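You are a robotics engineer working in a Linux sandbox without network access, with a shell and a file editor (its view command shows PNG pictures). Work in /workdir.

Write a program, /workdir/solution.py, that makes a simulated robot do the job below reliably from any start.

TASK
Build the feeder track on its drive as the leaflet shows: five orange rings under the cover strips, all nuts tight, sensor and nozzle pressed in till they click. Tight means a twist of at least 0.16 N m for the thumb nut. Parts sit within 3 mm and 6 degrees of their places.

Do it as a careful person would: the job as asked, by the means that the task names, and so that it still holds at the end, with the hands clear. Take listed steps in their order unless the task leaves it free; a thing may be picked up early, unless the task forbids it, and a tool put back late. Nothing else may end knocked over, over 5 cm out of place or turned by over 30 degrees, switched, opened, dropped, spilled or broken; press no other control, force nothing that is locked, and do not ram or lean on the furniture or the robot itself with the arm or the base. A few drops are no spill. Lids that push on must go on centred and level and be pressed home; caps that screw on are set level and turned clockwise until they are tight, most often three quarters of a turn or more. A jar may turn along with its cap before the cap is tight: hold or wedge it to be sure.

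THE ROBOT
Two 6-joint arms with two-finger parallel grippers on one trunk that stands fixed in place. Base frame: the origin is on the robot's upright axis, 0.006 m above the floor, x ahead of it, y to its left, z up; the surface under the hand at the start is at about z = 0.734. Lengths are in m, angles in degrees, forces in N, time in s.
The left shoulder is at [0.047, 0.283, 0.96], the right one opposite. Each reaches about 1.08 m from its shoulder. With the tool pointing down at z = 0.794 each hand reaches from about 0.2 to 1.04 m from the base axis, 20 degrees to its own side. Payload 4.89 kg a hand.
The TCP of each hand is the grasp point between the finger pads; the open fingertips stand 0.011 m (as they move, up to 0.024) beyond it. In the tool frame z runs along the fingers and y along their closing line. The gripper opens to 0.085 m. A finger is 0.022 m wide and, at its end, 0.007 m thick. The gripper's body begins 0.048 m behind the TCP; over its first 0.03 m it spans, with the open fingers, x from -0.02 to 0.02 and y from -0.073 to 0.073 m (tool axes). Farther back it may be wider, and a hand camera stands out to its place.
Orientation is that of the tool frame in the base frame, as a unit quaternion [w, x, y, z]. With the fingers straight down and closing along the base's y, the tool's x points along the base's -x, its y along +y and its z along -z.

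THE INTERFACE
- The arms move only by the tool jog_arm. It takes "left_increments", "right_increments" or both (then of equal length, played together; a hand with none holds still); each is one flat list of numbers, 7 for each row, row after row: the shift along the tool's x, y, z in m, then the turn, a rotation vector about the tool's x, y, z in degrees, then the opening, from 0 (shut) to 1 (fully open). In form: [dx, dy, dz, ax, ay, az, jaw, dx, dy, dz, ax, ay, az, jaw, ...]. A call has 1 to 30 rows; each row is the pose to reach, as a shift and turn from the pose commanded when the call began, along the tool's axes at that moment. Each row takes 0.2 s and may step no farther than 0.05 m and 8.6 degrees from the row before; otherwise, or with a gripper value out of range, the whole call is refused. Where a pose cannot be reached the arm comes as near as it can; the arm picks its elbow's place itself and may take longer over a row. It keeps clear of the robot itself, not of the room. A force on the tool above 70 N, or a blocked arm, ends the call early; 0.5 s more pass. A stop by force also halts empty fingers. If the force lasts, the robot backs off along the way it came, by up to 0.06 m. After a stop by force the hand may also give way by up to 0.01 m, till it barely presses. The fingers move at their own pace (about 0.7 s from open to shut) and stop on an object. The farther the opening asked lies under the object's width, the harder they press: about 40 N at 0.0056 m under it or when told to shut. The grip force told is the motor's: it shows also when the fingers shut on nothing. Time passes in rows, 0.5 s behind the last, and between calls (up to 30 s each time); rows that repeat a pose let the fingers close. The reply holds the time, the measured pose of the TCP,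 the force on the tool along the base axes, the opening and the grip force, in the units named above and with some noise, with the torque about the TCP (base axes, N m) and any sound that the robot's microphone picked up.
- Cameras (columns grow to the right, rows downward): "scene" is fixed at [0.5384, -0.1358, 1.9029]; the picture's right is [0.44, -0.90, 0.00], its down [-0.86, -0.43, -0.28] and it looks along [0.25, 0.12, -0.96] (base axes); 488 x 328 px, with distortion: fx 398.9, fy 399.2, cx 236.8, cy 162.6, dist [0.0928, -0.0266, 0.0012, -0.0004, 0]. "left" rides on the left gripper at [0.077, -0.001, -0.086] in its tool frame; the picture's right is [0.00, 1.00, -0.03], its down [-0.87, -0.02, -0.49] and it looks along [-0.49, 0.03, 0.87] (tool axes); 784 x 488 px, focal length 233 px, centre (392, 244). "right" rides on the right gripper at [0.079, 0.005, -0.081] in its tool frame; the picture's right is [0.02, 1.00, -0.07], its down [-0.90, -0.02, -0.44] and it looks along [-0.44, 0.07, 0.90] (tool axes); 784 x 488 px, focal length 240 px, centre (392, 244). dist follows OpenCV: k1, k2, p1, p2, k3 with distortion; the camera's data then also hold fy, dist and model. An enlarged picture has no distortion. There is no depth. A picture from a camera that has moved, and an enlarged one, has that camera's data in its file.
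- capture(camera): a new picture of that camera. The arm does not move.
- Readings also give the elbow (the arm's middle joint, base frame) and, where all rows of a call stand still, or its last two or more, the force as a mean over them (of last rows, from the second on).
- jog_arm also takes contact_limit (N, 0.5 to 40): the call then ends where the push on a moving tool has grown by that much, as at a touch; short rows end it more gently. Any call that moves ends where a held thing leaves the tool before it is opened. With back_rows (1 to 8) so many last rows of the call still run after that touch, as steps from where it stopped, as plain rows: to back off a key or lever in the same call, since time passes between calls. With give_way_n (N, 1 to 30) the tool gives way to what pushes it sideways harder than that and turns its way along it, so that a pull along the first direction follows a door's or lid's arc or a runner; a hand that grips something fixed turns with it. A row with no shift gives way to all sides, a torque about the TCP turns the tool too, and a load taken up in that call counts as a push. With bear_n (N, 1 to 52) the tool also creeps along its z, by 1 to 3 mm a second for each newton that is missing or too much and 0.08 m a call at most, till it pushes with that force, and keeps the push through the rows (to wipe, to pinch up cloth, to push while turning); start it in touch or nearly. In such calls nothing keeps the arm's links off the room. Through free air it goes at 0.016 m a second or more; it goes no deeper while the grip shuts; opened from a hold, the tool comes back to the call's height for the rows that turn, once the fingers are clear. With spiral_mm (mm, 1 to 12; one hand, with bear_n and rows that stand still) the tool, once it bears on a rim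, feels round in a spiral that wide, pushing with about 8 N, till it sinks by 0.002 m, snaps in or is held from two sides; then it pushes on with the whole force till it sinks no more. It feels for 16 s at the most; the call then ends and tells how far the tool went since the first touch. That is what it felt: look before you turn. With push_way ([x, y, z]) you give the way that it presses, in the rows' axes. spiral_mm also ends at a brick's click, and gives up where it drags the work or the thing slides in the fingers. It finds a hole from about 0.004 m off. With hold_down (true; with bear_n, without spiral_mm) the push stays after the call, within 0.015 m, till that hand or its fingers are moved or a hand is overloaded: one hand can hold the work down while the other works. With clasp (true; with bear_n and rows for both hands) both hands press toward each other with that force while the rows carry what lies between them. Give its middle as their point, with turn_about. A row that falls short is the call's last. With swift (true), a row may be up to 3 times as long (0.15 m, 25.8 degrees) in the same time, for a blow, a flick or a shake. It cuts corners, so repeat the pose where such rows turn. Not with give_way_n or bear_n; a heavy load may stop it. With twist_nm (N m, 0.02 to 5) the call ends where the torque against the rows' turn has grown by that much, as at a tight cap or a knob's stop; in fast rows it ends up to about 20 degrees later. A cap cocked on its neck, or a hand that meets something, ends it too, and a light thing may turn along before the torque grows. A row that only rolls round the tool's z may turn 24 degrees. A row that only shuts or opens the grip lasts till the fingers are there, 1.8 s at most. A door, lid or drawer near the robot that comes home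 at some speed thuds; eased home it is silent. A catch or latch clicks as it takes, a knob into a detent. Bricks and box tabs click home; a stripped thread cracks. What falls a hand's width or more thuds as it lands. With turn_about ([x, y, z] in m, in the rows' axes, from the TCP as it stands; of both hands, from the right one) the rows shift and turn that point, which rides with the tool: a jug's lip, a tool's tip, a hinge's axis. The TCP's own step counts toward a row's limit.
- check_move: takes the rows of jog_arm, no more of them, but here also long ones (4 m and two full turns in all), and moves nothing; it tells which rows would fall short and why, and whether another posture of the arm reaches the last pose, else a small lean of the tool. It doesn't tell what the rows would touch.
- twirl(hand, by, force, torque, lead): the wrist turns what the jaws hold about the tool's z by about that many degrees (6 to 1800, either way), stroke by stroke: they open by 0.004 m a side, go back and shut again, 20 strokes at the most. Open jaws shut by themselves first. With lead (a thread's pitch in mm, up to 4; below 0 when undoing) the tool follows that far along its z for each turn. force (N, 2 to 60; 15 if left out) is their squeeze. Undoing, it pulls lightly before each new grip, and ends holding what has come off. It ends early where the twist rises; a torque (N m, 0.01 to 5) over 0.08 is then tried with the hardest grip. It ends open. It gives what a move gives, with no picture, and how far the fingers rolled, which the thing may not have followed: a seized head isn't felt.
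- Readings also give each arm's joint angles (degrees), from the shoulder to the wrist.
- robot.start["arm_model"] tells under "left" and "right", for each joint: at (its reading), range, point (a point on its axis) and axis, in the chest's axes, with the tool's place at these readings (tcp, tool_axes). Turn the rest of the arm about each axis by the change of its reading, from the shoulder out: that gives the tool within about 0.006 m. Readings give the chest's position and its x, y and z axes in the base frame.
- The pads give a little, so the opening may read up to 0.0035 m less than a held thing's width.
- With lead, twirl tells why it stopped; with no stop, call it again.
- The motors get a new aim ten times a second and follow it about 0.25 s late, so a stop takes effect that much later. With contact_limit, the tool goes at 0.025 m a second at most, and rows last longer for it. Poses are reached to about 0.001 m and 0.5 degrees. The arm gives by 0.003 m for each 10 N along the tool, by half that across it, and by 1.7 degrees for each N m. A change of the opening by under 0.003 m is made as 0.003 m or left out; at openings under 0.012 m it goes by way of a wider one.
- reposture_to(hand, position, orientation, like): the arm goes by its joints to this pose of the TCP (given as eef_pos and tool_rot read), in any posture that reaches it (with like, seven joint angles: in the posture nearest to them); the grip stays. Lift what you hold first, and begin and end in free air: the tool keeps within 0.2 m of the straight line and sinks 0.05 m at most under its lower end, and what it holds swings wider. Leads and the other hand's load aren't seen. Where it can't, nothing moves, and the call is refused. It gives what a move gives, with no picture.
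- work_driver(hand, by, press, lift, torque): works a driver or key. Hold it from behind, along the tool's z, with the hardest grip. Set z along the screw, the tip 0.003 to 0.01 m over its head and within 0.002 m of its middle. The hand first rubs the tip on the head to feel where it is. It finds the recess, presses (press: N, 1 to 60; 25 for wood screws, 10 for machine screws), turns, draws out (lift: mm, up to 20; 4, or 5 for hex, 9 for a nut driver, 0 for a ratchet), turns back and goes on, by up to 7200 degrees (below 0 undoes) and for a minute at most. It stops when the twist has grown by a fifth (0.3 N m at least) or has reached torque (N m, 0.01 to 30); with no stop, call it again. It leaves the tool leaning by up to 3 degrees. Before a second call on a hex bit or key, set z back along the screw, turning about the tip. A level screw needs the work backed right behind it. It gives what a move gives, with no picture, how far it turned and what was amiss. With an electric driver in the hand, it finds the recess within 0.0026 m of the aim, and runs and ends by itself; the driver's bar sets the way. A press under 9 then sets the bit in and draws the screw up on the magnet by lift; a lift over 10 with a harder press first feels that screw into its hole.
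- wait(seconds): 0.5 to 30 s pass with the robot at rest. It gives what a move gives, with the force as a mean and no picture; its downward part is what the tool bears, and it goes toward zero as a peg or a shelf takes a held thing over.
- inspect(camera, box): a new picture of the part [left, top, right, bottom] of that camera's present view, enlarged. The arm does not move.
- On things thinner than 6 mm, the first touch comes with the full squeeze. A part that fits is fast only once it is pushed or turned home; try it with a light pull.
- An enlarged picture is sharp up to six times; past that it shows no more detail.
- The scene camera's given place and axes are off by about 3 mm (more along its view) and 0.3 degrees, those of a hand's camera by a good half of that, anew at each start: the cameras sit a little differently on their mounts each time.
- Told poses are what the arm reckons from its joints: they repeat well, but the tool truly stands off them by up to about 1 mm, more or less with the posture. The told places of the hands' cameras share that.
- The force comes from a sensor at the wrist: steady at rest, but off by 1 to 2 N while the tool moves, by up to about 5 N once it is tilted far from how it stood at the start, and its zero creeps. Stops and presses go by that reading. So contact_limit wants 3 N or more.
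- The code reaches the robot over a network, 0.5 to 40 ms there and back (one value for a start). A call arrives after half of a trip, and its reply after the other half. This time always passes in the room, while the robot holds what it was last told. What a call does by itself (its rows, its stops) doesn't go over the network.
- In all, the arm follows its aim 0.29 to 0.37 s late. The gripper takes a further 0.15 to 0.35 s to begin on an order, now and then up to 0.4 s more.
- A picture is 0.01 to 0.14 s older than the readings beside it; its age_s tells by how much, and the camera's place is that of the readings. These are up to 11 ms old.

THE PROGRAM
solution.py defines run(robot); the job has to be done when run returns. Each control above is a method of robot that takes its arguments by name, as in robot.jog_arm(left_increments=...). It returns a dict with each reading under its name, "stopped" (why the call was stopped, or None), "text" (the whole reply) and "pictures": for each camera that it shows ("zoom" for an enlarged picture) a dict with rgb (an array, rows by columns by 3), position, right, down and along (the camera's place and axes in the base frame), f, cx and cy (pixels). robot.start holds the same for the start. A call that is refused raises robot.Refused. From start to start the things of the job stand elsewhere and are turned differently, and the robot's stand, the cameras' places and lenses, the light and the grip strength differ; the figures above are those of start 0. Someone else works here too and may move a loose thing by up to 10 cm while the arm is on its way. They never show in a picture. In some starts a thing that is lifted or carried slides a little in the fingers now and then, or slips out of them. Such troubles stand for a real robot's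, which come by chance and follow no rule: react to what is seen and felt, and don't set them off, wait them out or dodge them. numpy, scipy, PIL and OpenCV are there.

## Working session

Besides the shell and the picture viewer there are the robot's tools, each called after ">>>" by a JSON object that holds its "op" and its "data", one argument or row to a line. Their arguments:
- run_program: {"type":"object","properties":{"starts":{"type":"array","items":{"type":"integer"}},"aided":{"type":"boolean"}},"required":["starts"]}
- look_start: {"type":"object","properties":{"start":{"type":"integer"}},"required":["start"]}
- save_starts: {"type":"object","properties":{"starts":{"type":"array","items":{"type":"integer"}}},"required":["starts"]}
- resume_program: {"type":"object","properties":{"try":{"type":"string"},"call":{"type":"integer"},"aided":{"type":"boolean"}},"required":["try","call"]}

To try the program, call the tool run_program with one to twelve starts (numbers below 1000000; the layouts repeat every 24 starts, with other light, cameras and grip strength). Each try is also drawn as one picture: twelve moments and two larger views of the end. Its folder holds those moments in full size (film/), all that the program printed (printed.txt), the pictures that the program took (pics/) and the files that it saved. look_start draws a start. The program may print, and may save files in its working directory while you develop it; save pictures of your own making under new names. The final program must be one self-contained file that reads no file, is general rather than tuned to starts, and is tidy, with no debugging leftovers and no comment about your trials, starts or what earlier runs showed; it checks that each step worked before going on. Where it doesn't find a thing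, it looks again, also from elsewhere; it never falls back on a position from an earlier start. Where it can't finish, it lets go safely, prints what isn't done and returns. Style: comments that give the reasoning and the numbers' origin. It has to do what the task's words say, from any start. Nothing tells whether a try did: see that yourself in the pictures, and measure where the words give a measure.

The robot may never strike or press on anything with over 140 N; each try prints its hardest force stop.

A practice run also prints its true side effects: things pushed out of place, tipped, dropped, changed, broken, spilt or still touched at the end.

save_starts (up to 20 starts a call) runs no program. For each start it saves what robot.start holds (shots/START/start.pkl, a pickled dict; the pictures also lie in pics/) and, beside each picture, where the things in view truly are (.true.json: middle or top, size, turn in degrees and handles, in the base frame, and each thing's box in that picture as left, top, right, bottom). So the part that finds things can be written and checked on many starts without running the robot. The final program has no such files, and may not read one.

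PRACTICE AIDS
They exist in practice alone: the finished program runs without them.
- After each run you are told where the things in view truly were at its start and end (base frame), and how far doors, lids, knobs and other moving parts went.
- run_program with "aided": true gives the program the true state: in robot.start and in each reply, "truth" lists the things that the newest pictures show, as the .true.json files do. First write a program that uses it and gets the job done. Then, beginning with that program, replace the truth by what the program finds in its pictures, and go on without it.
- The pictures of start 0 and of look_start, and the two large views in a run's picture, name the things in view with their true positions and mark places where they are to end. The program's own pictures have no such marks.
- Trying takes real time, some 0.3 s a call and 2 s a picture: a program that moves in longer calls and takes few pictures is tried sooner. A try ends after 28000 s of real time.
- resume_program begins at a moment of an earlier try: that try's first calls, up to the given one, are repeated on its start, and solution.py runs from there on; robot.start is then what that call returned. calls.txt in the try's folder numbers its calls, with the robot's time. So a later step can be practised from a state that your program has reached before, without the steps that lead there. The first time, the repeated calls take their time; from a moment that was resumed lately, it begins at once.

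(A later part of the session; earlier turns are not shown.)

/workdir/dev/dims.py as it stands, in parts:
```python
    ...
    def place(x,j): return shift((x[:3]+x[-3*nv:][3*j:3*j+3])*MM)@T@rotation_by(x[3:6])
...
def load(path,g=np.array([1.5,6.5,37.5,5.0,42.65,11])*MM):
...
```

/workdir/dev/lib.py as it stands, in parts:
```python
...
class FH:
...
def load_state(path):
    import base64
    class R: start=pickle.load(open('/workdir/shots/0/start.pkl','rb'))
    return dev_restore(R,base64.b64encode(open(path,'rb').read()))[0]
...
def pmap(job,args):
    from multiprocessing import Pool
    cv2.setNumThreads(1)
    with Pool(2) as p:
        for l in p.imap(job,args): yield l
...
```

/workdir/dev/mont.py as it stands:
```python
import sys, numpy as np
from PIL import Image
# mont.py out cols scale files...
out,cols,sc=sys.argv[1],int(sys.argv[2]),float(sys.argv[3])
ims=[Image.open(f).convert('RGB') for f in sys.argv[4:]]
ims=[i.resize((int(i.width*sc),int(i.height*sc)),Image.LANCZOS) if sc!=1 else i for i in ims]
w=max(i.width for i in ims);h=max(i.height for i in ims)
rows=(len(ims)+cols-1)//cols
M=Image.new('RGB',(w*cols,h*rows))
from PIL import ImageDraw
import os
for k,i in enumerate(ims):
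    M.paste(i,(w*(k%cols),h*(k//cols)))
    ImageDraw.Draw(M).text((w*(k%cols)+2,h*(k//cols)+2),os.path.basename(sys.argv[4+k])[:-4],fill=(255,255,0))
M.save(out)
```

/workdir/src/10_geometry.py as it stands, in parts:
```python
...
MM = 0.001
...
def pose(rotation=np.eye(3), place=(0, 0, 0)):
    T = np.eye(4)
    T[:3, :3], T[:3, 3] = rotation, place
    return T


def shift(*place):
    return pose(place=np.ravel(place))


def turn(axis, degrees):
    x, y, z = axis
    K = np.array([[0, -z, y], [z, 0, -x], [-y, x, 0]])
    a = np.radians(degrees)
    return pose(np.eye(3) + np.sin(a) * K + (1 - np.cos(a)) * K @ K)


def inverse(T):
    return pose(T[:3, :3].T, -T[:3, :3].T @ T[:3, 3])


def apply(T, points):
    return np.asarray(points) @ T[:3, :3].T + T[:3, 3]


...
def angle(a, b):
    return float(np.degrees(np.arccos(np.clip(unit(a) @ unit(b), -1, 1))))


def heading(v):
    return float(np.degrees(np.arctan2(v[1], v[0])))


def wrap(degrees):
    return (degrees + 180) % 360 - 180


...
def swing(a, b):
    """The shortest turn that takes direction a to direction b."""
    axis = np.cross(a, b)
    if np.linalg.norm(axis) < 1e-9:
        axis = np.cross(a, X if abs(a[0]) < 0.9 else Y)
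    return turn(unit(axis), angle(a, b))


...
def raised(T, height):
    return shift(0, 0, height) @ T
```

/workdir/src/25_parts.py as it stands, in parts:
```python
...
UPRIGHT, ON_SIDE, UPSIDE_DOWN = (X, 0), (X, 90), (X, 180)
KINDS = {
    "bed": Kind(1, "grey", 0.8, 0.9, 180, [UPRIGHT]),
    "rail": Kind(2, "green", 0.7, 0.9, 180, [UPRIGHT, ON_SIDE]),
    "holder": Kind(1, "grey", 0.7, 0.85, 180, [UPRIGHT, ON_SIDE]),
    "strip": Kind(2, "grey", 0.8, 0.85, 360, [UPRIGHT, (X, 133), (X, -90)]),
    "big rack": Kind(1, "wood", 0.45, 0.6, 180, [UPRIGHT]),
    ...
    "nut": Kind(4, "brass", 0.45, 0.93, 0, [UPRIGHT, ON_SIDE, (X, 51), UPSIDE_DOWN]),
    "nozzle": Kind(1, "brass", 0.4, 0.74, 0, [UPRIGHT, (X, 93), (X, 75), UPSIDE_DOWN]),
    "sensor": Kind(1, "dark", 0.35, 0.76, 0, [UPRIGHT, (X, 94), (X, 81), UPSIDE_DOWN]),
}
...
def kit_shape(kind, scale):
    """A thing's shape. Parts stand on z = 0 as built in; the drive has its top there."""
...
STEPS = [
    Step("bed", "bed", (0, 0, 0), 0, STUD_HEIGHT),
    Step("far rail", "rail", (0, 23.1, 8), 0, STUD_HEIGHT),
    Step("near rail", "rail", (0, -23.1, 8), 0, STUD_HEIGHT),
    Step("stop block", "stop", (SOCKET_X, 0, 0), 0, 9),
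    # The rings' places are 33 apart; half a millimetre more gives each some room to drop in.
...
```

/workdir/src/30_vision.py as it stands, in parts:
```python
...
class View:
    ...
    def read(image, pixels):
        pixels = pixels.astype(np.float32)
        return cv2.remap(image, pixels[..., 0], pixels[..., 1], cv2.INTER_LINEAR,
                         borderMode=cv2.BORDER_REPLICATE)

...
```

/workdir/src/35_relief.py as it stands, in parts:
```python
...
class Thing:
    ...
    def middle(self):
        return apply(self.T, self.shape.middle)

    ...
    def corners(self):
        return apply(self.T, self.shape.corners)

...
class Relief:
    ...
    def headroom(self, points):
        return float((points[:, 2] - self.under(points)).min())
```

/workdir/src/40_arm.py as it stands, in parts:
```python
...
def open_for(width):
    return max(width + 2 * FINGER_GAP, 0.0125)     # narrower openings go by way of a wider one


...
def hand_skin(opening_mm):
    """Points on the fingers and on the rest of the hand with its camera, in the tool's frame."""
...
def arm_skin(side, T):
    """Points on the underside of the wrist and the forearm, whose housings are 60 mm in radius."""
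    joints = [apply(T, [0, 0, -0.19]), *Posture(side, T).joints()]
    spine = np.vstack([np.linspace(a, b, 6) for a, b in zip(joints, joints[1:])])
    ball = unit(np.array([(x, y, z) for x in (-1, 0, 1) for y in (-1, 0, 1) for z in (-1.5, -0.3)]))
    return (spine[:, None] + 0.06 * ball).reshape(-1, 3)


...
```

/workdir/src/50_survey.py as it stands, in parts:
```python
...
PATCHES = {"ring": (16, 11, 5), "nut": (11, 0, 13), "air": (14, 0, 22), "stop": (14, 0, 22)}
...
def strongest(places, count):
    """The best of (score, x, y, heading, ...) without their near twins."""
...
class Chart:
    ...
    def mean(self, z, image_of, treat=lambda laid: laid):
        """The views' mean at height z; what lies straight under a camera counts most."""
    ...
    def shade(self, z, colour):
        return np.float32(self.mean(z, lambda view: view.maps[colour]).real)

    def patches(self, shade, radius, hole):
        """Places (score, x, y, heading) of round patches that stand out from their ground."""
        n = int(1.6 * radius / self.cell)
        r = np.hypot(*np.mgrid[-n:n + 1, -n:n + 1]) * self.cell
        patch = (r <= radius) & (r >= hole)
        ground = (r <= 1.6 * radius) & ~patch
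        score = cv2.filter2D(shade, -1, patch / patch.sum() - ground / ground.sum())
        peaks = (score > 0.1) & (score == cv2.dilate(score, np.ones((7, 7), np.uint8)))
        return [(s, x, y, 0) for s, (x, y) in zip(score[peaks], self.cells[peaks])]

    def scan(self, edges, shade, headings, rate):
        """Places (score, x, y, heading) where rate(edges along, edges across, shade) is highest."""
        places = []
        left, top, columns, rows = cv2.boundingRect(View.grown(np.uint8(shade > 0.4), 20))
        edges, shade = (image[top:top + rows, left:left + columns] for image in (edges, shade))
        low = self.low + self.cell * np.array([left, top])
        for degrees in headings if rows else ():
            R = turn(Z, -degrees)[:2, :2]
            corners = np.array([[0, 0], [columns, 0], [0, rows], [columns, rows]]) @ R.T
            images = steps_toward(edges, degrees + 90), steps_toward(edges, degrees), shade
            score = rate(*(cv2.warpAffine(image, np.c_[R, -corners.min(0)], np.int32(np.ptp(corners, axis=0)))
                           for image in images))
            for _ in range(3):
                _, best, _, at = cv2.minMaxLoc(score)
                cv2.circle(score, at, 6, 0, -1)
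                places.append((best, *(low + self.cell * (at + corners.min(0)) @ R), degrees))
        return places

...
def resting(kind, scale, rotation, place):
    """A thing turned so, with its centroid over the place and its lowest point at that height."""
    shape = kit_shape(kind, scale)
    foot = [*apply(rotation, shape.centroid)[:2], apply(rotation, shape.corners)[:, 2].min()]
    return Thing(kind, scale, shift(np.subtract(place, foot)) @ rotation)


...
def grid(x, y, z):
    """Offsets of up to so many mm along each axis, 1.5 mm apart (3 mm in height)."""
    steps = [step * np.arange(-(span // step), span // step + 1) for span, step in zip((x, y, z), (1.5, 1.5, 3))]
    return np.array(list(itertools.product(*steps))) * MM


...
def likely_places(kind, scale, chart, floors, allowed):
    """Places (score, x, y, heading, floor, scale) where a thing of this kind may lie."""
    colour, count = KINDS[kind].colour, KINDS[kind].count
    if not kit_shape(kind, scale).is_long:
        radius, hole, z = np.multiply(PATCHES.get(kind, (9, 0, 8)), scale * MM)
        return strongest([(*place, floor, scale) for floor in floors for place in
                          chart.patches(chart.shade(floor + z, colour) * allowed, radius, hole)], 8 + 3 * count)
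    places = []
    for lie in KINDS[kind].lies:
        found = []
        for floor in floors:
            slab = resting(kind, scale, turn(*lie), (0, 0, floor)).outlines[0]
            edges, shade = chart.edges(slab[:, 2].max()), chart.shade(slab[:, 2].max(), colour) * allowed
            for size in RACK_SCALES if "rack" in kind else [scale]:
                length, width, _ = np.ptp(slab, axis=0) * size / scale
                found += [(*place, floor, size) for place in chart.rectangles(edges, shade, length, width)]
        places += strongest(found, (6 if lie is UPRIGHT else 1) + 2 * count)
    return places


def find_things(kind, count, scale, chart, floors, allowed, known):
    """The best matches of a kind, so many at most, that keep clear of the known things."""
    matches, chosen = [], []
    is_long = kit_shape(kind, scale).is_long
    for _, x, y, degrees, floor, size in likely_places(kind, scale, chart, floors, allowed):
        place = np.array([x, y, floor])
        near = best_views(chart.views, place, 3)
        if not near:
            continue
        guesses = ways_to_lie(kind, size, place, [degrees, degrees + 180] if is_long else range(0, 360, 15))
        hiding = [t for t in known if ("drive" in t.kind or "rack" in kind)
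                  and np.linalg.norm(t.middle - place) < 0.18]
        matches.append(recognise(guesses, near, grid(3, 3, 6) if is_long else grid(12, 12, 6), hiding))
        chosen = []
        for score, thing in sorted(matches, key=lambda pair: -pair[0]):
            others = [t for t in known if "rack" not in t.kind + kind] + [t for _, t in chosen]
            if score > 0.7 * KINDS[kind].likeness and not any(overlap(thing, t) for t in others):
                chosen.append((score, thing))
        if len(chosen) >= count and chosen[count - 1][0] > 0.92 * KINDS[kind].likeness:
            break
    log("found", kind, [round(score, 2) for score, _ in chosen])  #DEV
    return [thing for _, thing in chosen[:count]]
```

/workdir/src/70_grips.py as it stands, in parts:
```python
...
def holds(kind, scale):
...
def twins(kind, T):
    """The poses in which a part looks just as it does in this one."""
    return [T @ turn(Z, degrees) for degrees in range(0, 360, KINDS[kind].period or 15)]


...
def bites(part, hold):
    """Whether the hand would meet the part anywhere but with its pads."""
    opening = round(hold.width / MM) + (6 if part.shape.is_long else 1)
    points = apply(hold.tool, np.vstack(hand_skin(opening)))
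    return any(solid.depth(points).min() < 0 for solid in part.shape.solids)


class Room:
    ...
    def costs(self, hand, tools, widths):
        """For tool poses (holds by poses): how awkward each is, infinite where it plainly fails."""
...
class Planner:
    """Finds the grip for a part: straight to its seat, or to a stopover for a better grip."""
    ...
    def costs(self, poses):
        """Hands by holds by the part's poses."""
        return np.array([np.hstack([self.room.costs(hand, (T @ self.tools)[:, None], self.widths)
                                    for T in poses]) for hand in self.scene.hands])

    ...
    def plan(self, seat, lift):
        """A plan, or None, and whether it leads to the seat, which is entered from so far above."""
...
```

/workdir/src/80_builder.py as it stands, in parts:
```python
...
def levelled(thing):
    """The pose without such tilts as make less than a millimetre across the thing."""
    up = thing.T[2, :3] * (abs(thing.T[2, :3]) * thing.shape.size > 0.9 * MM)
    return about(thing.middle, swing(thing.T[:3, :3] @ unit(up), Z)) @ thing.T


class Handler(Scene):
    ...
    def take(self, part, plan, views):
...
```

View /tmp/a.png

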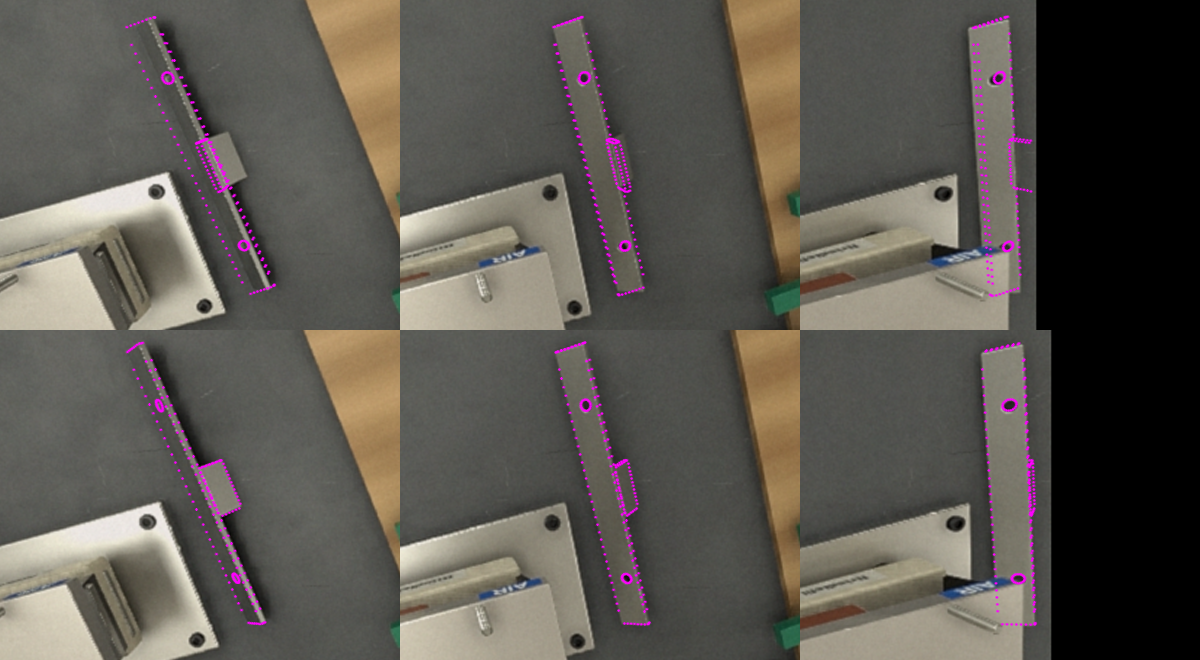

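```bash
cd /workdir && python3 - <<'EOF'
import re
p='src/50_survey.py'; s=open(p).read()
old=s[s.index('        n = int(1.6 * radius / self.cell)'):s.index('        peaks = (score > 0.1)')]
new='''        n = int(1.6 * radius / self.cell)
        y, x = np.mgrid[-n:n + 1, -n:n + 1] * self.cell
        r = np.hypot(x, y)
        patch = (r <= radius) & (r >= hole)
        # Against the likest half of its ground, so that the rim of a large area does not count.
        halves = [(r <= 1.6 * radius) & ~patch & (side > 0) for side in (x, -x, y, -y)]
        inside, *grounds = (cv2.filter2D(shade, -1, part / part.sum()) for part in [patch] + halves)
        score = inside - np.max(grounds, 0)
'''
s=s.replace(old,new)
old=s[s.index('        return strongest([(*place, floor, scale) for floor in floors'):s.index('    places = []\n    for lie in')]
new='''        middles = sorted({np.mean([z for z in floors if abs(z - floor) < 0.013]) for floor in floors})
        return strongest([(*place, floor, scale) for floor in middles for place in
                          chart.patches(chart.shade(floor + z, colour) * allowed, radius, hole)], 8 + 3 * count)
'''
new='''        floor = np.mean(floors)
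        patches = chart.patches(chart.shade(floor + z, colour), allowed, radius, hole)
        return strongest([(*place, floor, scale) for place in patches], 8 + 3 * count)
'''
s=s.replace(old,new)
s=s.replace('def patches(self, shade, radius, hole):','def patches(self, shade, allowed, radius, hole):')
s=s.replace('peaks = (score > 0.1) & (score ==','peaks = allowed & (score > 0.07) & (score ==')
s=s.replace('grid(3, 3, 6) if is_long else grid(12, 12, 6), hiding)','offsets, hiding)')
s=s.replace('''    is_long = kit_shape(kind, scale).is_long
    for _, x, y, degrees, floor, size in''','''    is_long = kit_shape(kind, scale).is_long
    offsets = grid(3, 3, 6) if is_long else grid(9, 9, 9) if kind in PATCHES else grid(18, 18, 9)
    for _, x, y, degrees, floor, size in''')
open(p,'w').write(s)
EOF
cat > dev/plans.py <<'EOF'
exec(open('/workdir/dev/lib.py').read())
def job(a):
    sc=load_state(a if '/' in a else f'/workdir/data/state_{a}.pkl'); txt=f'{a}:'; t0=time.time()
    for st in STEPS:
        k=sc.scale*MM; place=shift(k*np.array(st.place))@turn(Z,st.yaw)
        seat,lift=sc.drive.T@place,k*(st.entry-st.place[2])
        if st.kind=='ring': seat,lift=raised(seat,lift-.8*MM),0
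        c=sorted((t for t in sc.loose if t.kind==st.kind),key=lambda t:np.linalg.norm(t.middle-seat[:3,3]))
        if c:
            part=c[0]; part.T=levelled(part); txt+=f' {st.kind[:3]}:'
            for _ in range(4):
                p,d=Planner(sc,part).plan(seat,lift+2*MM)
                if not p: txt+=f'NONE{np.round(part.middle[:2],2)}'; break
                a0,a1=angle(p.take[:3,2],-Z),angle((p.goal@inverse(part.T)@p.take)[:3,2],-Z)
                txt+=f'{p.hand.side[0]}'+(f'{a0:.0f}/{a1:.0f}' if max(a0,a1)>2 else '')
                if d: break
                txt+='>'; part.T=p.goal
                if not any(abs(angle(part.T[:3,2],Z)-abs(l[1]))<3 for l in KINDS[part.kind].lies):
                    txt+='T'; part.T=resting(part.kind,part.scale,swing(part.T[:3,2],Z)@pose(part.T[:3,:3]),[*part.middle[:2],sc.table]).T
            sc.loose.remove(part)
        else: txt+=f' {st.kind[:3]}:-'
        sc.built.append(Thing(st.kind,sc.scale,place))
    return txt+f' {time.time()-t0:.0f}s'
for l in pmap(job,sys.argv[1:]): print(l,flush=True)
EOF
timeout 560 python3 dev/det.py 24 25 26 27 28 29 30 31 32 33 34 35 | sed 's/bigrack.*stop/stop/'
```

```text
24 54s bed[.94] rail[.93,.92] holder[.9] strip[.86,.86] stop[.91] air[.93] ring[.94,.94,.94,.92,.92] nut[.94,.94,.94,.94] nozzle[.69] sensor[.76] BAD []
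25 60s bed[.97] rail[.93,.93] holder[.92] strip[.9,.88] stop[.94] air[.92] ring[.95,.95,.94,.93,.92] nut[.94,.94,.92,.9] nozzle[.71] sensor[.77] BAD []
26 60s bed[.91] rail[.95,.9] holder[.9] strip[.89,.81] stop[.93] air[.93] ring[.96,.96,.96,.95,.95] nut[.94,.94,.93,.91] nozzle[.7] sensor[.83] BAD []
27 59s bed[.98] rail[.96,.96] holder[.93] strip[.91,.89] stop[.9] air[.93] ring[.96,.96,.95,.95,.95] nut[.94,.94,.91,.91] nozzle[.65] sensor[.7] BAD []
28 59s bed[.97] rail[.94,.92] holder[.95] strip[.9,.85] stop[.94] air[.88] ring[.94,.94,.93,.93,.93] nut[.94,.94,.93,.91] nozzle[.8] sensor[.81] BAD []
29 52s bed[.96] rail[.95,.94] holder[.93] strip[.92,.91] stop[.95] air[.93] ring[.95,.95,.94,.94,.94] nut[.94,.94,.94,.93] nozzle[.79] sensor[.75] BAD []
30 59s bed[.97] rail[.94,.93] holder[.94] strip[.91,.85] stop[.9] air[.89] ring[.96,.95,.95,.95,.93] nut[.94,.94,.94,.85] nozzle[.66] sensor[.76] BAD []
31 57s bed[.97] rail[.94,.93] holder[.92] strip[.93,.8] stop[.92] air[.92] ring[.94,.94,.94,.94,.93] nut[.94,.94,.92,.92] nozzle[.7] sensor[.78] BAD []
32 52s bed[.95] rail[.9,.9] holder[.91] strip[.84] stop[.83] air[.85] ring[.95,.94,.94,.93,.93] nut[.94,.94,.94,.93] nozzle[.75] sensor[.71] BAD ['strip:245mm/134']
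33 62s bed[.94] rail[.92,.9] holder[.9] strip[.91,.87] stop[.92] air[.91] ring[.95,.94,.94,.94,.94] nut[.94,.93,.93,.92] nozzle[.71] sensor[.73,.55] BAD []
34 53s bed[.97] rail[.92,.88] holder[.91] strip[.92,.87] stop[.94] air[.91] ring[.96,.95,.95,.95,.94] nut[.94,.94,.94,.93] nozzle[.75] sensor[.76] BAD []
35 59s bed[.96] rail[.95,.94] holder[.89] strip[.92,.9] stop[.94] air[.89] ring[.94,.94,.93,.92,.92] nut[.94,.94,.92,.91] nozzle[.69] sensor[.77] BAD []
```

```bash
cd /workdir && timeout 570 python3 dev/plans.py 24 25 26 27 28 29 30 31 32 33 34 35
```

```text
24: bed:l rai:l rai:l sto:r3/3 rin:r rin:r rin:r rin:r rin:r6/6 air:l30/30 str:l str:l nut:r nut:l nut:l nut:l noz:l3/20>r45/30 sen:r5/9>r46/35 21s
25: bed:l rai:l rai:l sto:r rin:r rin:r rin:r rin:r rin:r air:r str:r str:l3/0 nut:r nut:l nut:r nut:r noz:l3/20>l35/40 sen:r13/1>r>r>r> 29s
26: bed:l rai:l3/3 rai:l5/0 sto:r rin:r rin:r rin:r rin:r rin:r air:r12/12 str:r str:l3/0 nut:r16/16 nut:l nut:r nut:r noz:r3/15>l45/30 sen:r1/14>r46/35 18s
27: bed:NONE[0.99 0.07] rai:l3/3>r rai:r12/13 sto:r rin:r rin:r rin:r rin:r rin:r air:r str:r20/20 str:r nut:r12/12 nut:r nut:r nut:r noz:r2/20>r45/30 sen:r51/35 14s
28: bed:l30/30 rai:l rai:l sto:r rin:r rin:r rin:r rin:r rin:r air:r6/6 str:r str:l6/0 nut:r nut:r nut:r nut:r noz:r3/15>r45/30 sen:r5/9>r46/35 18s
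29: bed:l rai:l rai:l sto:r rin:r rin:r rin:r rin:r3/3 rin:r9/9 air:r12/12 str:l5/0 str:l nut:r3/3 nut:r9/9 nut:l nut:r3/3 noz:r1/20>l45/30 sen:r41/54>r29/55 19s
30: bed:l rai:l rai:l4/0 sto:l6/6 rin:r>l rin:r>l rin:r>l rin:r9/9>l rin:r16/16>l air:r16/16>l str:l1/3 str:l6/0 nut:l6/6 nut:r40/40 nut:l6/6 nut:r16/16 noz:NONE[0.97 0.1 ] sen:l55/40 25s
31: bed:l3/3 rai:l9/9 rai:l sto:r rin:r rin:r rin:r rin:r rin:r air:l str:r9/9 str:l1/3 nut:r nut:r3/3 nut:r nut:r9/9 noz:r40/50 sen:r26/39>r46/35 15s
32: bed:l rai:l rai:l sto:r20/20 rin:l rin:l rin:l rin:l9/9 rin:r>l air:l9/9 str:l36/31>Tl str:- nut:l nut:l nut:l nut:l9/9 noz:l1/20>l35/40 sen:l16/29>l36/45 21s
33: bed:l rai:l16/16 rai:l sto:r rin:r rin:r rin:r rin:r rin:r6/6 air:l str:r3/3 str:l nut:NONE[ 0.9  -0.14] nut:l20/20 nut:r nut:r12/12 noz:NONE[ 0.71 -0.38] sen:NONE[ 0.68 -0.17] 12s
34: bed:l rai:l rai:l sto:l3/3 rin:l9/9 rin:l9/9 rin:r>l rin:r2/0>l rin:r>l air:NONE[1.02 0.17] str:l2/0 str:l2/0 nut:l9/9 nut:l nut:l nut:l6/6 noz:r58/35 sen:r53/40 19s
35: bed:l25/25 rai:l12/12 rai:l sto:r rin:r rin:r rin:r rin:r3/3 rin:r air:r6/6 str:l19/20 str:l nut:r nut:r6/6 nut:r nut:r16/16 noz:r15/30>r45/30 sen:r1/14>r51/30 17s
```

```bash
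cd /workdir && python3 dev/mont.py /tmp/a.png 2 0.9 /tmp/det/27/map.png /tmp/det/30/map.png /tmp/det/33/map.png /tmp/det/34/map.png /tmp/det/32/map.png /tmp/det/28/map.png
```

```text
(no output)
```

View /tmp/a.png

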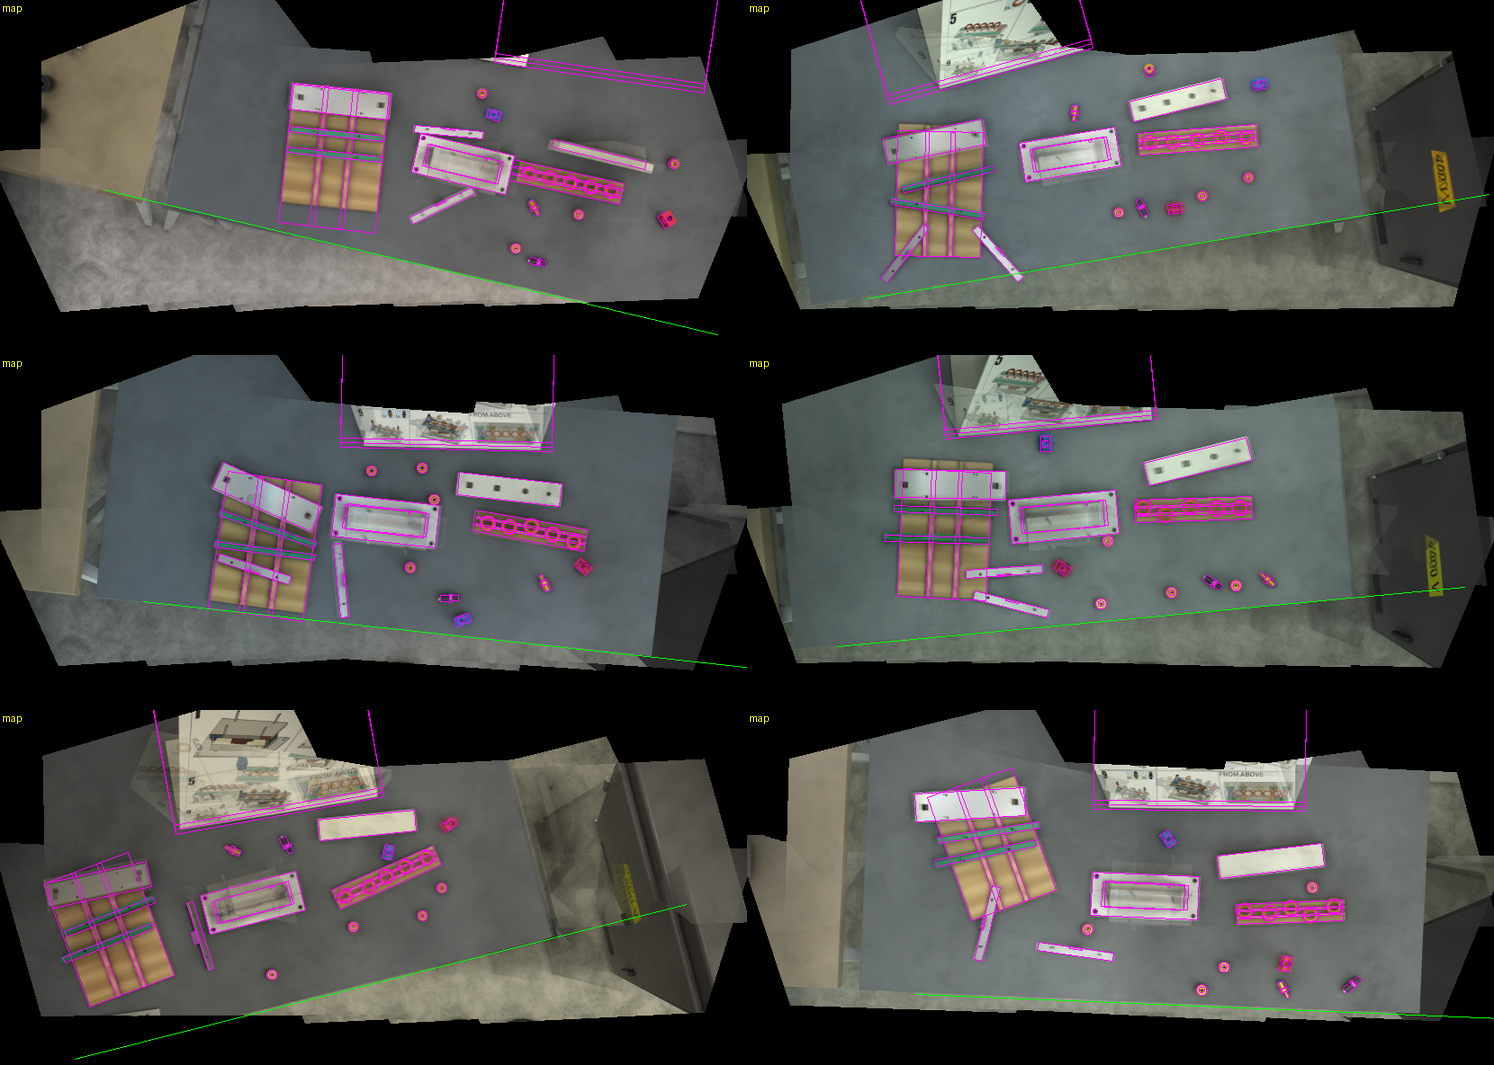

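```bash
cd /workdir && cat > dev/why.py <<'EOF'
exec(open('/workdir/dev/lib.py').read())
def why(a,n,xy=None):
    sc=load_state(a if '/' in a else f'/workdir/data/state_{a}.pkl'); k=sc.scale*MM
    for i,st in list(enumerate(STEPS))[len(sc.built):]:
        place=shift(k*np.array(st.place))@turn(Z,st.yaw); seat,lift=sc.drive.T@place,k*(st.entry-st.place[2])
        if st.kind=='ring': seat,lift=raised(seat,lift-.8*MM),0
        c=sorted((t for t in sc.loose if t.kind==st.kind),key=lambda t:np.linalg.norm(t.middle-seat[:3,3]))
        if i==n: break
        if c: sc.loose.remove(c[0])
        sc.built.append(Thing(st.kind,sc.scale,place))
    part=c[0]; part.T=levelled(part); P=Planner(sc,part); seats=twins(part.kind,seat)
    seating=P.costs(seats)+.3*P.costs([raised(T,lift) for T in seats]); seating[:,~P.builds]=np.inf
    print(a,st.name,np.round(part.middle,3),'z-axis',np.round(part.T[:3,2],2),'seat',np.round(seat[:3,3],3),'in drive',np.round(apply(inverse(sc.drive.T),part.middle)*1000))
    for name,C,poses in (('take',P.taking,P.starts),('seat',seating,seats)):
        for h,hand in enumerate(sc.hands):
            idx=np.argwhere(np.isfinite(C[h])); R=collections.Counter(); tl=[]
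            for n_,p in idx[np.random.permutation(len(idx))[:600]]:
                hold=P.holds[n_]; T=poses[p]@hold.tool; sk=[hand_skin(round(o/MM)) for o in (hold.width,open_for(hold.width))]
                r='fingers' if min(P.room.fine.headroom(apply(T,f)) for f,_ in sk)<.6*MM else 'body' if P.room.coarse.headroom(apply(T,sk[1][1]))<5*MM else 'arm' if P.room.coarse.headroom(arm_skin(hand.side,T))<10*MM else 'bites' if bites(part,hold) else 'ok'
                R[r]+=1
                if r=='ok': tl.append((round(angle(T[:3,2],-Z)),round(angle(hold.tool[:3,2],-Z))))
            print('  ',name,hand.side,len(idx),dict(R),'tilt',(min(t[0] for t in tl),max(t[0] for t in tl)) if tl else '','slant',sorted({t[1] for t in tl}))
    return sc,part,P
if __name__=='__main__':
  for x in sys.argv[1:]:
    a,n=x.split(':'); why(a,int(n))
EOF
python3 dev/why.py 27:0 30:16 33:12 33:16 33:17 34:9 25:17
```

```text
27 bed [0.992 0.074 0.764] z-axis [-0. -0.  1.] seat [ 0.854 -0.2    0.821] in drive [-298.   71.  -57.]
   take left 0 {} tilt  slant []
   take right 0 {} tilt  slant []
   seat left 332 {'fingers': 332} tilt  slant []
   seat right 9212 {'ok': 214, 'fingers': 372, 'body': 14} tilt (0, 35) slant [0, 3, 4, 5, 6, 7, 9, 10, 12, 13, 14, 16, 18, 20, 21, 25, 26, 30, 35]
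30 nozzle [0.969 0.101 0.751] z-axis [ 1.   -0.05 -0.03] seat [0.86  0.2   0.834] in drive [ 25.  91. -68.]
   take left 0 {} tilt  slant []
   take right 0 {} tilt  slant []
   seat left 27416 {'ok': 501, 'bites': 80, 'fingers': 19} tilt (0, 55) slant [0, 3, 6, 9, 12, 16, 20, 25, 30, 35, 40, 45, 50, 55]
   seat right 3676 {'bites': 193, 'ok': 357, 'fingers': 50} tilt (25, 55) slant [25, 30, 35, 40, 45, 50, 55]
33 thumb nut 1 [ 0.897 -0.136  0.744] z-axis [0. 0. 1.] seat [ 0.868 -0.082  0.842] in drive [102.  59. -76.]
   take left 120 {'body': 34, 'fingers': 86} tilt  slant []
   take right 572 {'fingers': 368, 'body': 204} tilt  slant []
   seat left 3500 {'ok': 522, 'fingers': 78} tilt (9, 50) slant [9, 12, 16, 20, 25, 30, 35, 40, 45, 50]
   seat right 10042 {'ok': 546, 'fingers': 54} tilt (0, 50) slant [0, 3, 6, 9, 12, 16, 20, 25, 30, 35, 40, 45, 50]
33 nozzle [ 0.711 -0.381  0.744] z-axis [-0.9  -0.44 -0.06] seat [0.861 0.069 0.838] in drive [ 366. -100.  -77.]
   take left 0 {} tilt  slant []
   take right 0 {} tilt  slant []
   seat left 21688 {'bites': 79, 'ok': 508, 'fingers': 12, 'body': 1} tilt (0, 55) slant [0, 3, 6, 9, 12, 16, 20, 25, 30, 35, 40, 45, 50, 55]
   seat right 10144 {'ok': 459, 'bites': 123, 'fingers': 14, 'body': 4} tilt (9, 55) slant [9, 12, 16, 20, 25, 30, 35, 40, 45, 50, 55]
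33 sensor [ 0.678 -0.168  0.744] z-axis [-0.05  1.   -0.08] seat [ 0.839 -0.125  0.838] in drive [ 157. -156.  -77.]
   take left 0 {} tilt  slant []
   take right 0 {} tilt  slant []
   seat left 12108 {'ok': 536, 'body': 7, 'bites': 38, 'fingers': 19} tilt (12, 55) slant [12, 16, 20, 25, 30, 35, 40, 45, 50, 55]
   seat right 40500 {'ok': 573, 'bites': 18, 'body': 2, 'fingers': 7} tilt (0, 55) slant [0, 3, 6, 9, 12, 16, 20, 25, 30, 35, 40, 45, 50, 55]
34 air block [1.021 0.166 0.753] z-axis [0. 0. 1.] seat [0.849 0.225 0.82 ] in drive [-25. 165. -67.]
   take left 0 {} tilt  slant []
   take right 0 {} tilt  slant []
   seat left 658 {'fingers': 20, 'ok': 578, 'body': 2} tilt (0, 55) slant [0, 3, 6, 9, 12, 16, 20, 25, 30, 35, 40, 45, 50, 55]
   seat right 32 {'ok': 32} tilt (35, 55) slant [35, 40, 45, 50, 55]
25 sensor [ 0.945 -0.061  0.743] z-axis [-0.74 -0.67 -0.06] seat [ 0.802 -0.127  0.827] in drive [ 17. 138. -68.]
   take left 0 {} tilt  slant []
   take right 126 {'bites': 58, 'body': 44, 'ok': 24} tilt (8, 33) slant [60, 65, 75, 80, 85]
   seat left 19368 {'ok': 541, 'fingers': 36, 'bites': 22, 'body': 1} tilt (3, 55) slant [3, 6, 9, 12, 16, 20, 25, 30, 35, 40, 45, 50, 55]
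   seat right 44588 {'ok': 555, 'fingers': 26, 'bites': 18, 'body': 1} tilt (0, 55) slant [0, 3, 6, 9, 12, 16, 20, 25, 30, 35, 40, 45, 50, 55]
```

```bash
cd /workdir && python3 - <<'EOF'
import pickle
st=pickle.load(open('shots/0/start.pkl','rb'))
m=st['arm_model']['right']; print(m if not isinstance(m,dict) else {k:v for k,v in m.items()})
print([k for k in st]); print(st['text'][:1500])
EOF
cat runs/0{10,14,16,20}_start1/replies.txt | grep -o "allow a turn about the tool's z of: [^]]*" | sort | uniq -c | sort -rn | head -12
```

```text
{'at': [-2.06, 17.45, 0.0, 80.65, 98.12, 89.98, -2.04], 'range': [[-170.0, 170.0], [-95.0, 112.0], [0.0, 0.0], [2.0, 164.0], [-66.0, 273.0], [-170.0, 170.0], [-175.0, 175.0]], 'point': [[0.06, -0.42, 0.0], [0.065, -0.2821, 0.0], [0.065, -0.2821, 0.0], [0.1876, -0.4176, 0.4054], [0.5755, -0.4315, 0.3502], [0.58, -0.3046, 0.3502], [0.68, -0.3081, 0.2502]], 'axis': [[0.0, 0.0, 1.0], [0.0359, 0.9994, 0.0], [0.0, 0.0, 0.0], [0.0359, 0.9994, 0.0], [-0.0359, -0.9994, 0.0], [-0.9994, 0.0359, -0.0002], [0.0002, 0.0004, -1.0]], 'slides': [False, False, False, False, False, False, False], 'tcp': [0.68, -0.3081, 0.1081], 'tool_axes': [[-1.0, 0.0002, -0.0002], [0.0002, 1.0, 0.0004], [0.0002, 0.0004, -1.0]]}
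['stopped', 'text', 'time', 'left_eef_pos', 'left_tool_rot', 'left_contact_force', 'left_moment', 'left_grip_width', 'left_finger_force', 'left_joint angles', 'left_elbow', 'right_eef_pos', 'right_tool_rot', 'right_contact_force', 'right_moment', 'right_grip_width', 'right_finger_force', 'right_joint angles', 'right_elbow', 'chest position', 'chest axes', 'pictures', 'arm_model']
time: 0.0
left_eef_pos: [0.6087, 0.233, 1.0989]
left_tool_rot: [0.0, 0.0, 1.0, 0.0]
left_contact_force: [0.0, 0.0, 0.0]
left_moment: [0.0, 0.0, 0.0]
left_grip_width: 0.0851
left_finger_force: 0.0
left_joint angles: [5.5, 10.0, 0.0, 85.6, 95.6, 90.0, 5.5]
left_elbow: [0.132, 0.406, 1.3788]
right_eef_pos: [0.68, -0.3081, 1.0682]
right_tool_rot: [0.0, 0.0, 1.0, 0.0]
right_contact_force: [0.0, 0.0, 0.0]
right_moment: [0.0, 0.0, 0.0]
right_grip_width: 0.0851
right_finger_force: 0.1
right_joint angles: [-2.1, 17.5, 0.0, 80.7, 98.1, 90.0, -2.0]
right_elbow: [0.1879, -0.418, 1.365]
chest position: [0.0001, 0.0, 0.9601]
chest axes: [[1.0, 0.0, 0.0], [0.0, 1.0, 0.0], [0.0, 0.0, 1.0]]
     79 allow a turn about the tool's z of: [330.0, -10.0
     56 allow a turn about the tool's z of: [10.0, -330.0
     53 allow a turn about the tool's z of: [280.0, -60.0
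     40 allow a turn about the tool's z of: [170.0, -170.0
     35 allow a turn about the tool's z of: [70.0, -270.0
     34 allow a turn about the tool's z of: [240.0, -100.0
     31 allow a turn about the tool's z of: [150.0, -190.0
     21 allow a turn about the tool's z of: [260.0, -80.0
     19 allow a turn about the tool's z of: [100.0, -240.0
     18 allow a turn about the tool's z of: [200.0, -140.0
     16 allow a turn about the tool's z of: [270.0, -70.0
     14 allow a turn about the tool's z of: [250.0, -100.0
```

```bash
cd /workdir && python3 - <<'EOF'
p='src/25_parts.py'; s=open(p).read()
s=s.replace('[UPRIGHT, (X, 93), (X, 75), UPSIDE_DOWN]','[UPRIGHT, (X, 93), UPSIDE_DOWN]').replace('[UPRIGHT, (X, 94), (X, 81), UPSIDE_DOWN]','[UPRIGHT, (X, 94), UPSIDE_DOWN]')
open(p,'w').write(s)
for p in ('dev/plans.py','dev/why.py'):
    s=open(p).read()
    s=s.replace('part.T=levelled(part);','part.T=levelled(part); part.T=raised(part.T,max(sc.table-part.corners[:,2].min(),0));')
    open(p,'w').write(s)
EOF
python3 dev/why.py 30:16 33:12 33:16 33:17 34:9 25:17 | grep -v "seat [lr]"; python3 - <<'EOF'
exec(open('/workdir/dev/lib.py').read())
for a in range(24,36):
    sc=load_state(f'/workdir/data/state_{a}.pkl')
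    print(a,sc.scale,[(t.kind[:3],round((t.corners[:,2].min()-sc.table)*1000,1)) for t in sc.loose if t.kind in('nut','sensor','nozzle','stop','air')].__repr__().replace('np.float64','').replace("'",''))
EOF
```

```text
30 nozzle [0.969 0.101 0.752] z-axis [ 1.   -0.05 -0.03] seat [0.86  0.2   0.834] in drive [ 25.  91. -67.]
   take left 0 {} tilt  slant []
   take right 0 {} tilt  slant []
33 thumb nut 1 [ 0.897 -0.136  0.749] z-axis [0. 0. 1.] seat [ 0.868 -0.082  0.842] in drive [102.  59. -72.]
   take left 230 {'fingers': 182, 'body': 48} tilt  slant []
   take right 1492 {'fingers': 434, 'body': 161, 'ok': 5} tilt (6, 12) slant [6, 9, 12]
33 nozzle [ 0.711 -0.381  0.749] z-axis [-0.9  -0.44 -0.06] seat [0.861 0.069 0.838] in drive [ 366. -100.  -72.]
   take left 0 {} tilt  slant []
   take right 872 {'ok': 246, 'bites': 334, 'arm': 20} tilt (1, 59) slant [35, 40, 45, 50, 55, 60, 70, 80, 85, 90, 95, 100, 105, 110, 115, 120, 125, 130, 135, 140, 145]
33 sensor [ 0.678 -0.168  0.749] z-axis [-0.05  1.   -0.08] seat [ 0.839 -0.125  0.838] in drive [ 157. -156.  -72.]
   take left 1132 {'ok': 319, 'bites': 256, 'arm': 21, 'fingers': 4} tilt (1, 59) slant [35, 40, 45, 50, 55, 60, 70, 75, 80, 85, 90, 95, 100, 105, 110, 115]
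   take right 1352 {'bites': 257, 'ok': 339, 'fingers': 4} tilt (1, 69) slant [25, 30, 35, 40, 45, 50, 55, 60, 65, 70, 75, 80, 85, 90, 95, 100, 105, 110, 115, 120, 125, 130, 135, 140, 145]
34 air block [1.021 0.166 0.753] z-axis [0. 0. 1.] seat [0.849 0.225 0.82 ] in drive [-25. 165. -67.]
   take left 0 {} tilt  slant []
   take right 0 {} tilt  slant []
25 sensor [ 0.945 -0.061  0.745] z-axis [-0.74 -0.67 -0.06] seat [ 0.802 -0.127  0.827] in drive [ 17. 138. -67.]
   take left 0 {} tilt  slant []
   take right 316 {'bites': 124, 'ok': 70, 'body': 122} tilt (8, 33) slant [60, 65, 70, 75, 80, 85]
24 0.9233 [(sto, (0.9)), (air, (0.3)), (nut, (-0.4)), (nut, (-0.6)), (nut, (-0.6)), (nut, (0.8)), (noz, (-2.6)), (sen, (-2.3))]
25 0.9617 [(sto, (-1.6)), (air, (-0.3)), (nut, (-2.7)), (nut, (-1.4)), (nut, (-1.9)), (nut, (-1.9)), (noz, (-2.6)), (sen, (-1.8))]
26 1.0576 [(sto, (-2.5)), (air, (-1.9)), (nut, (-2.4)), (nut, (-2.1)), (nut, (-1.6)), (nut, (-2.2)), (noz, (-3.7)), (sen, (-3.9))]
27 0.9635 [(sto, (-0.8)), (air, (0.9)), (nut, (1.0)), (nut, (0.7)), (nut, (1.0)), (nut, (0.5)), (noz, (-2.1)), (sen, (-0.7))]
28 1.0585 [(sto, (-1.4)), (air, (-1.6)), (nut, (-1.3)), (nut, (-1.8)), (nut, (-2.2)), (nut, (-1.9)), (noz, (-3.6)), (sen, (-3.0))]
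29 0.9293 [(sto, (-0.9)), (air, (-1.9)), (nut, (-1.7)), (nut, (-1.8)), (nut, (-1.9)), (nut, (-1.3)), (noz, (-3.2)), (sen, (-2.1))]
30 0.9633 [(sto, (-0.1)), (air, (0.4)), (nut, (-0.2)), (nut, (-0.3)), (nut, (0.4)), (nut, (12.3)), (noz, (-1.0)), (sen, (-1.7))]
31 0.9379 [(sto, (0.2)), (air, (-0.4)), (nut, (-0.7)), (nut, (0.1)), (nut, (0.6)), (nut, (0.6)), (noz, (-2.0)), (sen, (-0.1))]
32 0.9777 [(sto, (0.7)), (air, (-0.0)), (nut, (-1.9)), (nut, (-2.2)), (nut, (1.0)), (nut, (0.3)), (noz, (-1.1)), (sen, (-1.1))]
33 1.0371 [(sto, (-4.5)), (air, (-4.7)), (nut, (-4.1)), (nut, (-4.3)), (nut, (-4.4)), (nut, (-4.2)), (noz, (-5.5)), (sen, (-5.1))]
34 1.0692 [(sto, (-0.4)), (air, (0.6)), (nut, (-0.2)), (nut, (-0.8)), (nut, (-0.7)), (nut, (-0.5)), (noz, (-1.3)), (sen, (-1.9))]
35 0.9745 [(sto, (-1.5)), (air, (-3.1)), (nut, (-3.3)), (nut, (-3.6)), (nut, (-4.2)), (nut, (-3.8)), (noz, (-3.8)), (sen, (-3.8))]
```

```bash
cd /workdir && ls runs/010_start1 | head -20; ls runs/007_start0/pics | head -8; ls shots; python3 - <<'EOF'
exec(open('/workdir/dev/lib.py').read())
ims=[]
for s in range(12):
    st=pickle.load(open(f'/workdir/shots/{s+24}/start.pkl','rb')); sc=load_state(f'/workdir/data/state_{s+24}.pkl')
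    print(s, np.round(apply(inverse(sc.drive.T),sc.leaflet.T[:3,3])[:2],3), round(wrap(heading(sc.leaflet.T[:3,0])-heading(sc.drive.T[:3,0]))), 'edge',round(apply(inverse(sc.table_edge),sc.drive.T[:3,3])[1],3), 'drive',np.round(sc.drive.T[:2,3],3), round(heading(sc.drive.T[:3,0])))
EOF
```

```text
calls.txt
d0060_drive.jpg
d0065_exam.jpg
d0082_guide.jpg
d0084_load.jpg
d0092_down.jpg
d0099_exam.jpg
d0116_guide.jpg
d0118_load.jpg
d0126_down.jpg
film
film.png
log.txt
map.png
pics
printed.txt
replies.txt
solution.py
state_00.pkl
state_01.pkl
000_left.json
000_left.png
000_right.json
000_right.png
000_scene.json
000_scene.png
003_zoom.json
003_zoom.png
0
1
10
11
2
24
25
26
27
28
29
3
30
31
32
33
34
35
4
48
49
5
50
51
52
53
54
55
6
7
8
9
0 [0.021 0.202] 2 edge 0.238 drive [0.831 0.022] -91
1 [0.03 0.23] 8 edge 0.237 drive [ 0.807 -0.037] -93
2 [-0.131  0.174] 0 edge 0.239 drive [ 0.837 -0.015] -85
3 [0.249 0.262] 5 edge 0.239 drive [ 0.854 -0.2  ] -103
4 [0.114 0.201] 2 edge 0.239 drive [ 0.805 -0.055] -92
5 [0.061 0.235] -1 edge 0.24 drive [0.823 0.045] -91
6 [-0.145  0.205] 6 edge 0.241 drive [0.875 0.111] -81
7 [-0.002  0.187] 4 edge 0.239 drive [ 0.843 -0.065] -88
8 [0.108 0.178] -4 edge 0.239 drive [0.79  0.267] -75
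9 [0.116 0.178] 5 edge 0.237 drive [ 0.85  -0.028] -96
10 [-0.009  0.202] 0 edge 0.238 drive [0.859 0.125] -85
11 [0.077 0.223] 0 edge 0.236 drive [ 0.846 -0.049] -93
```

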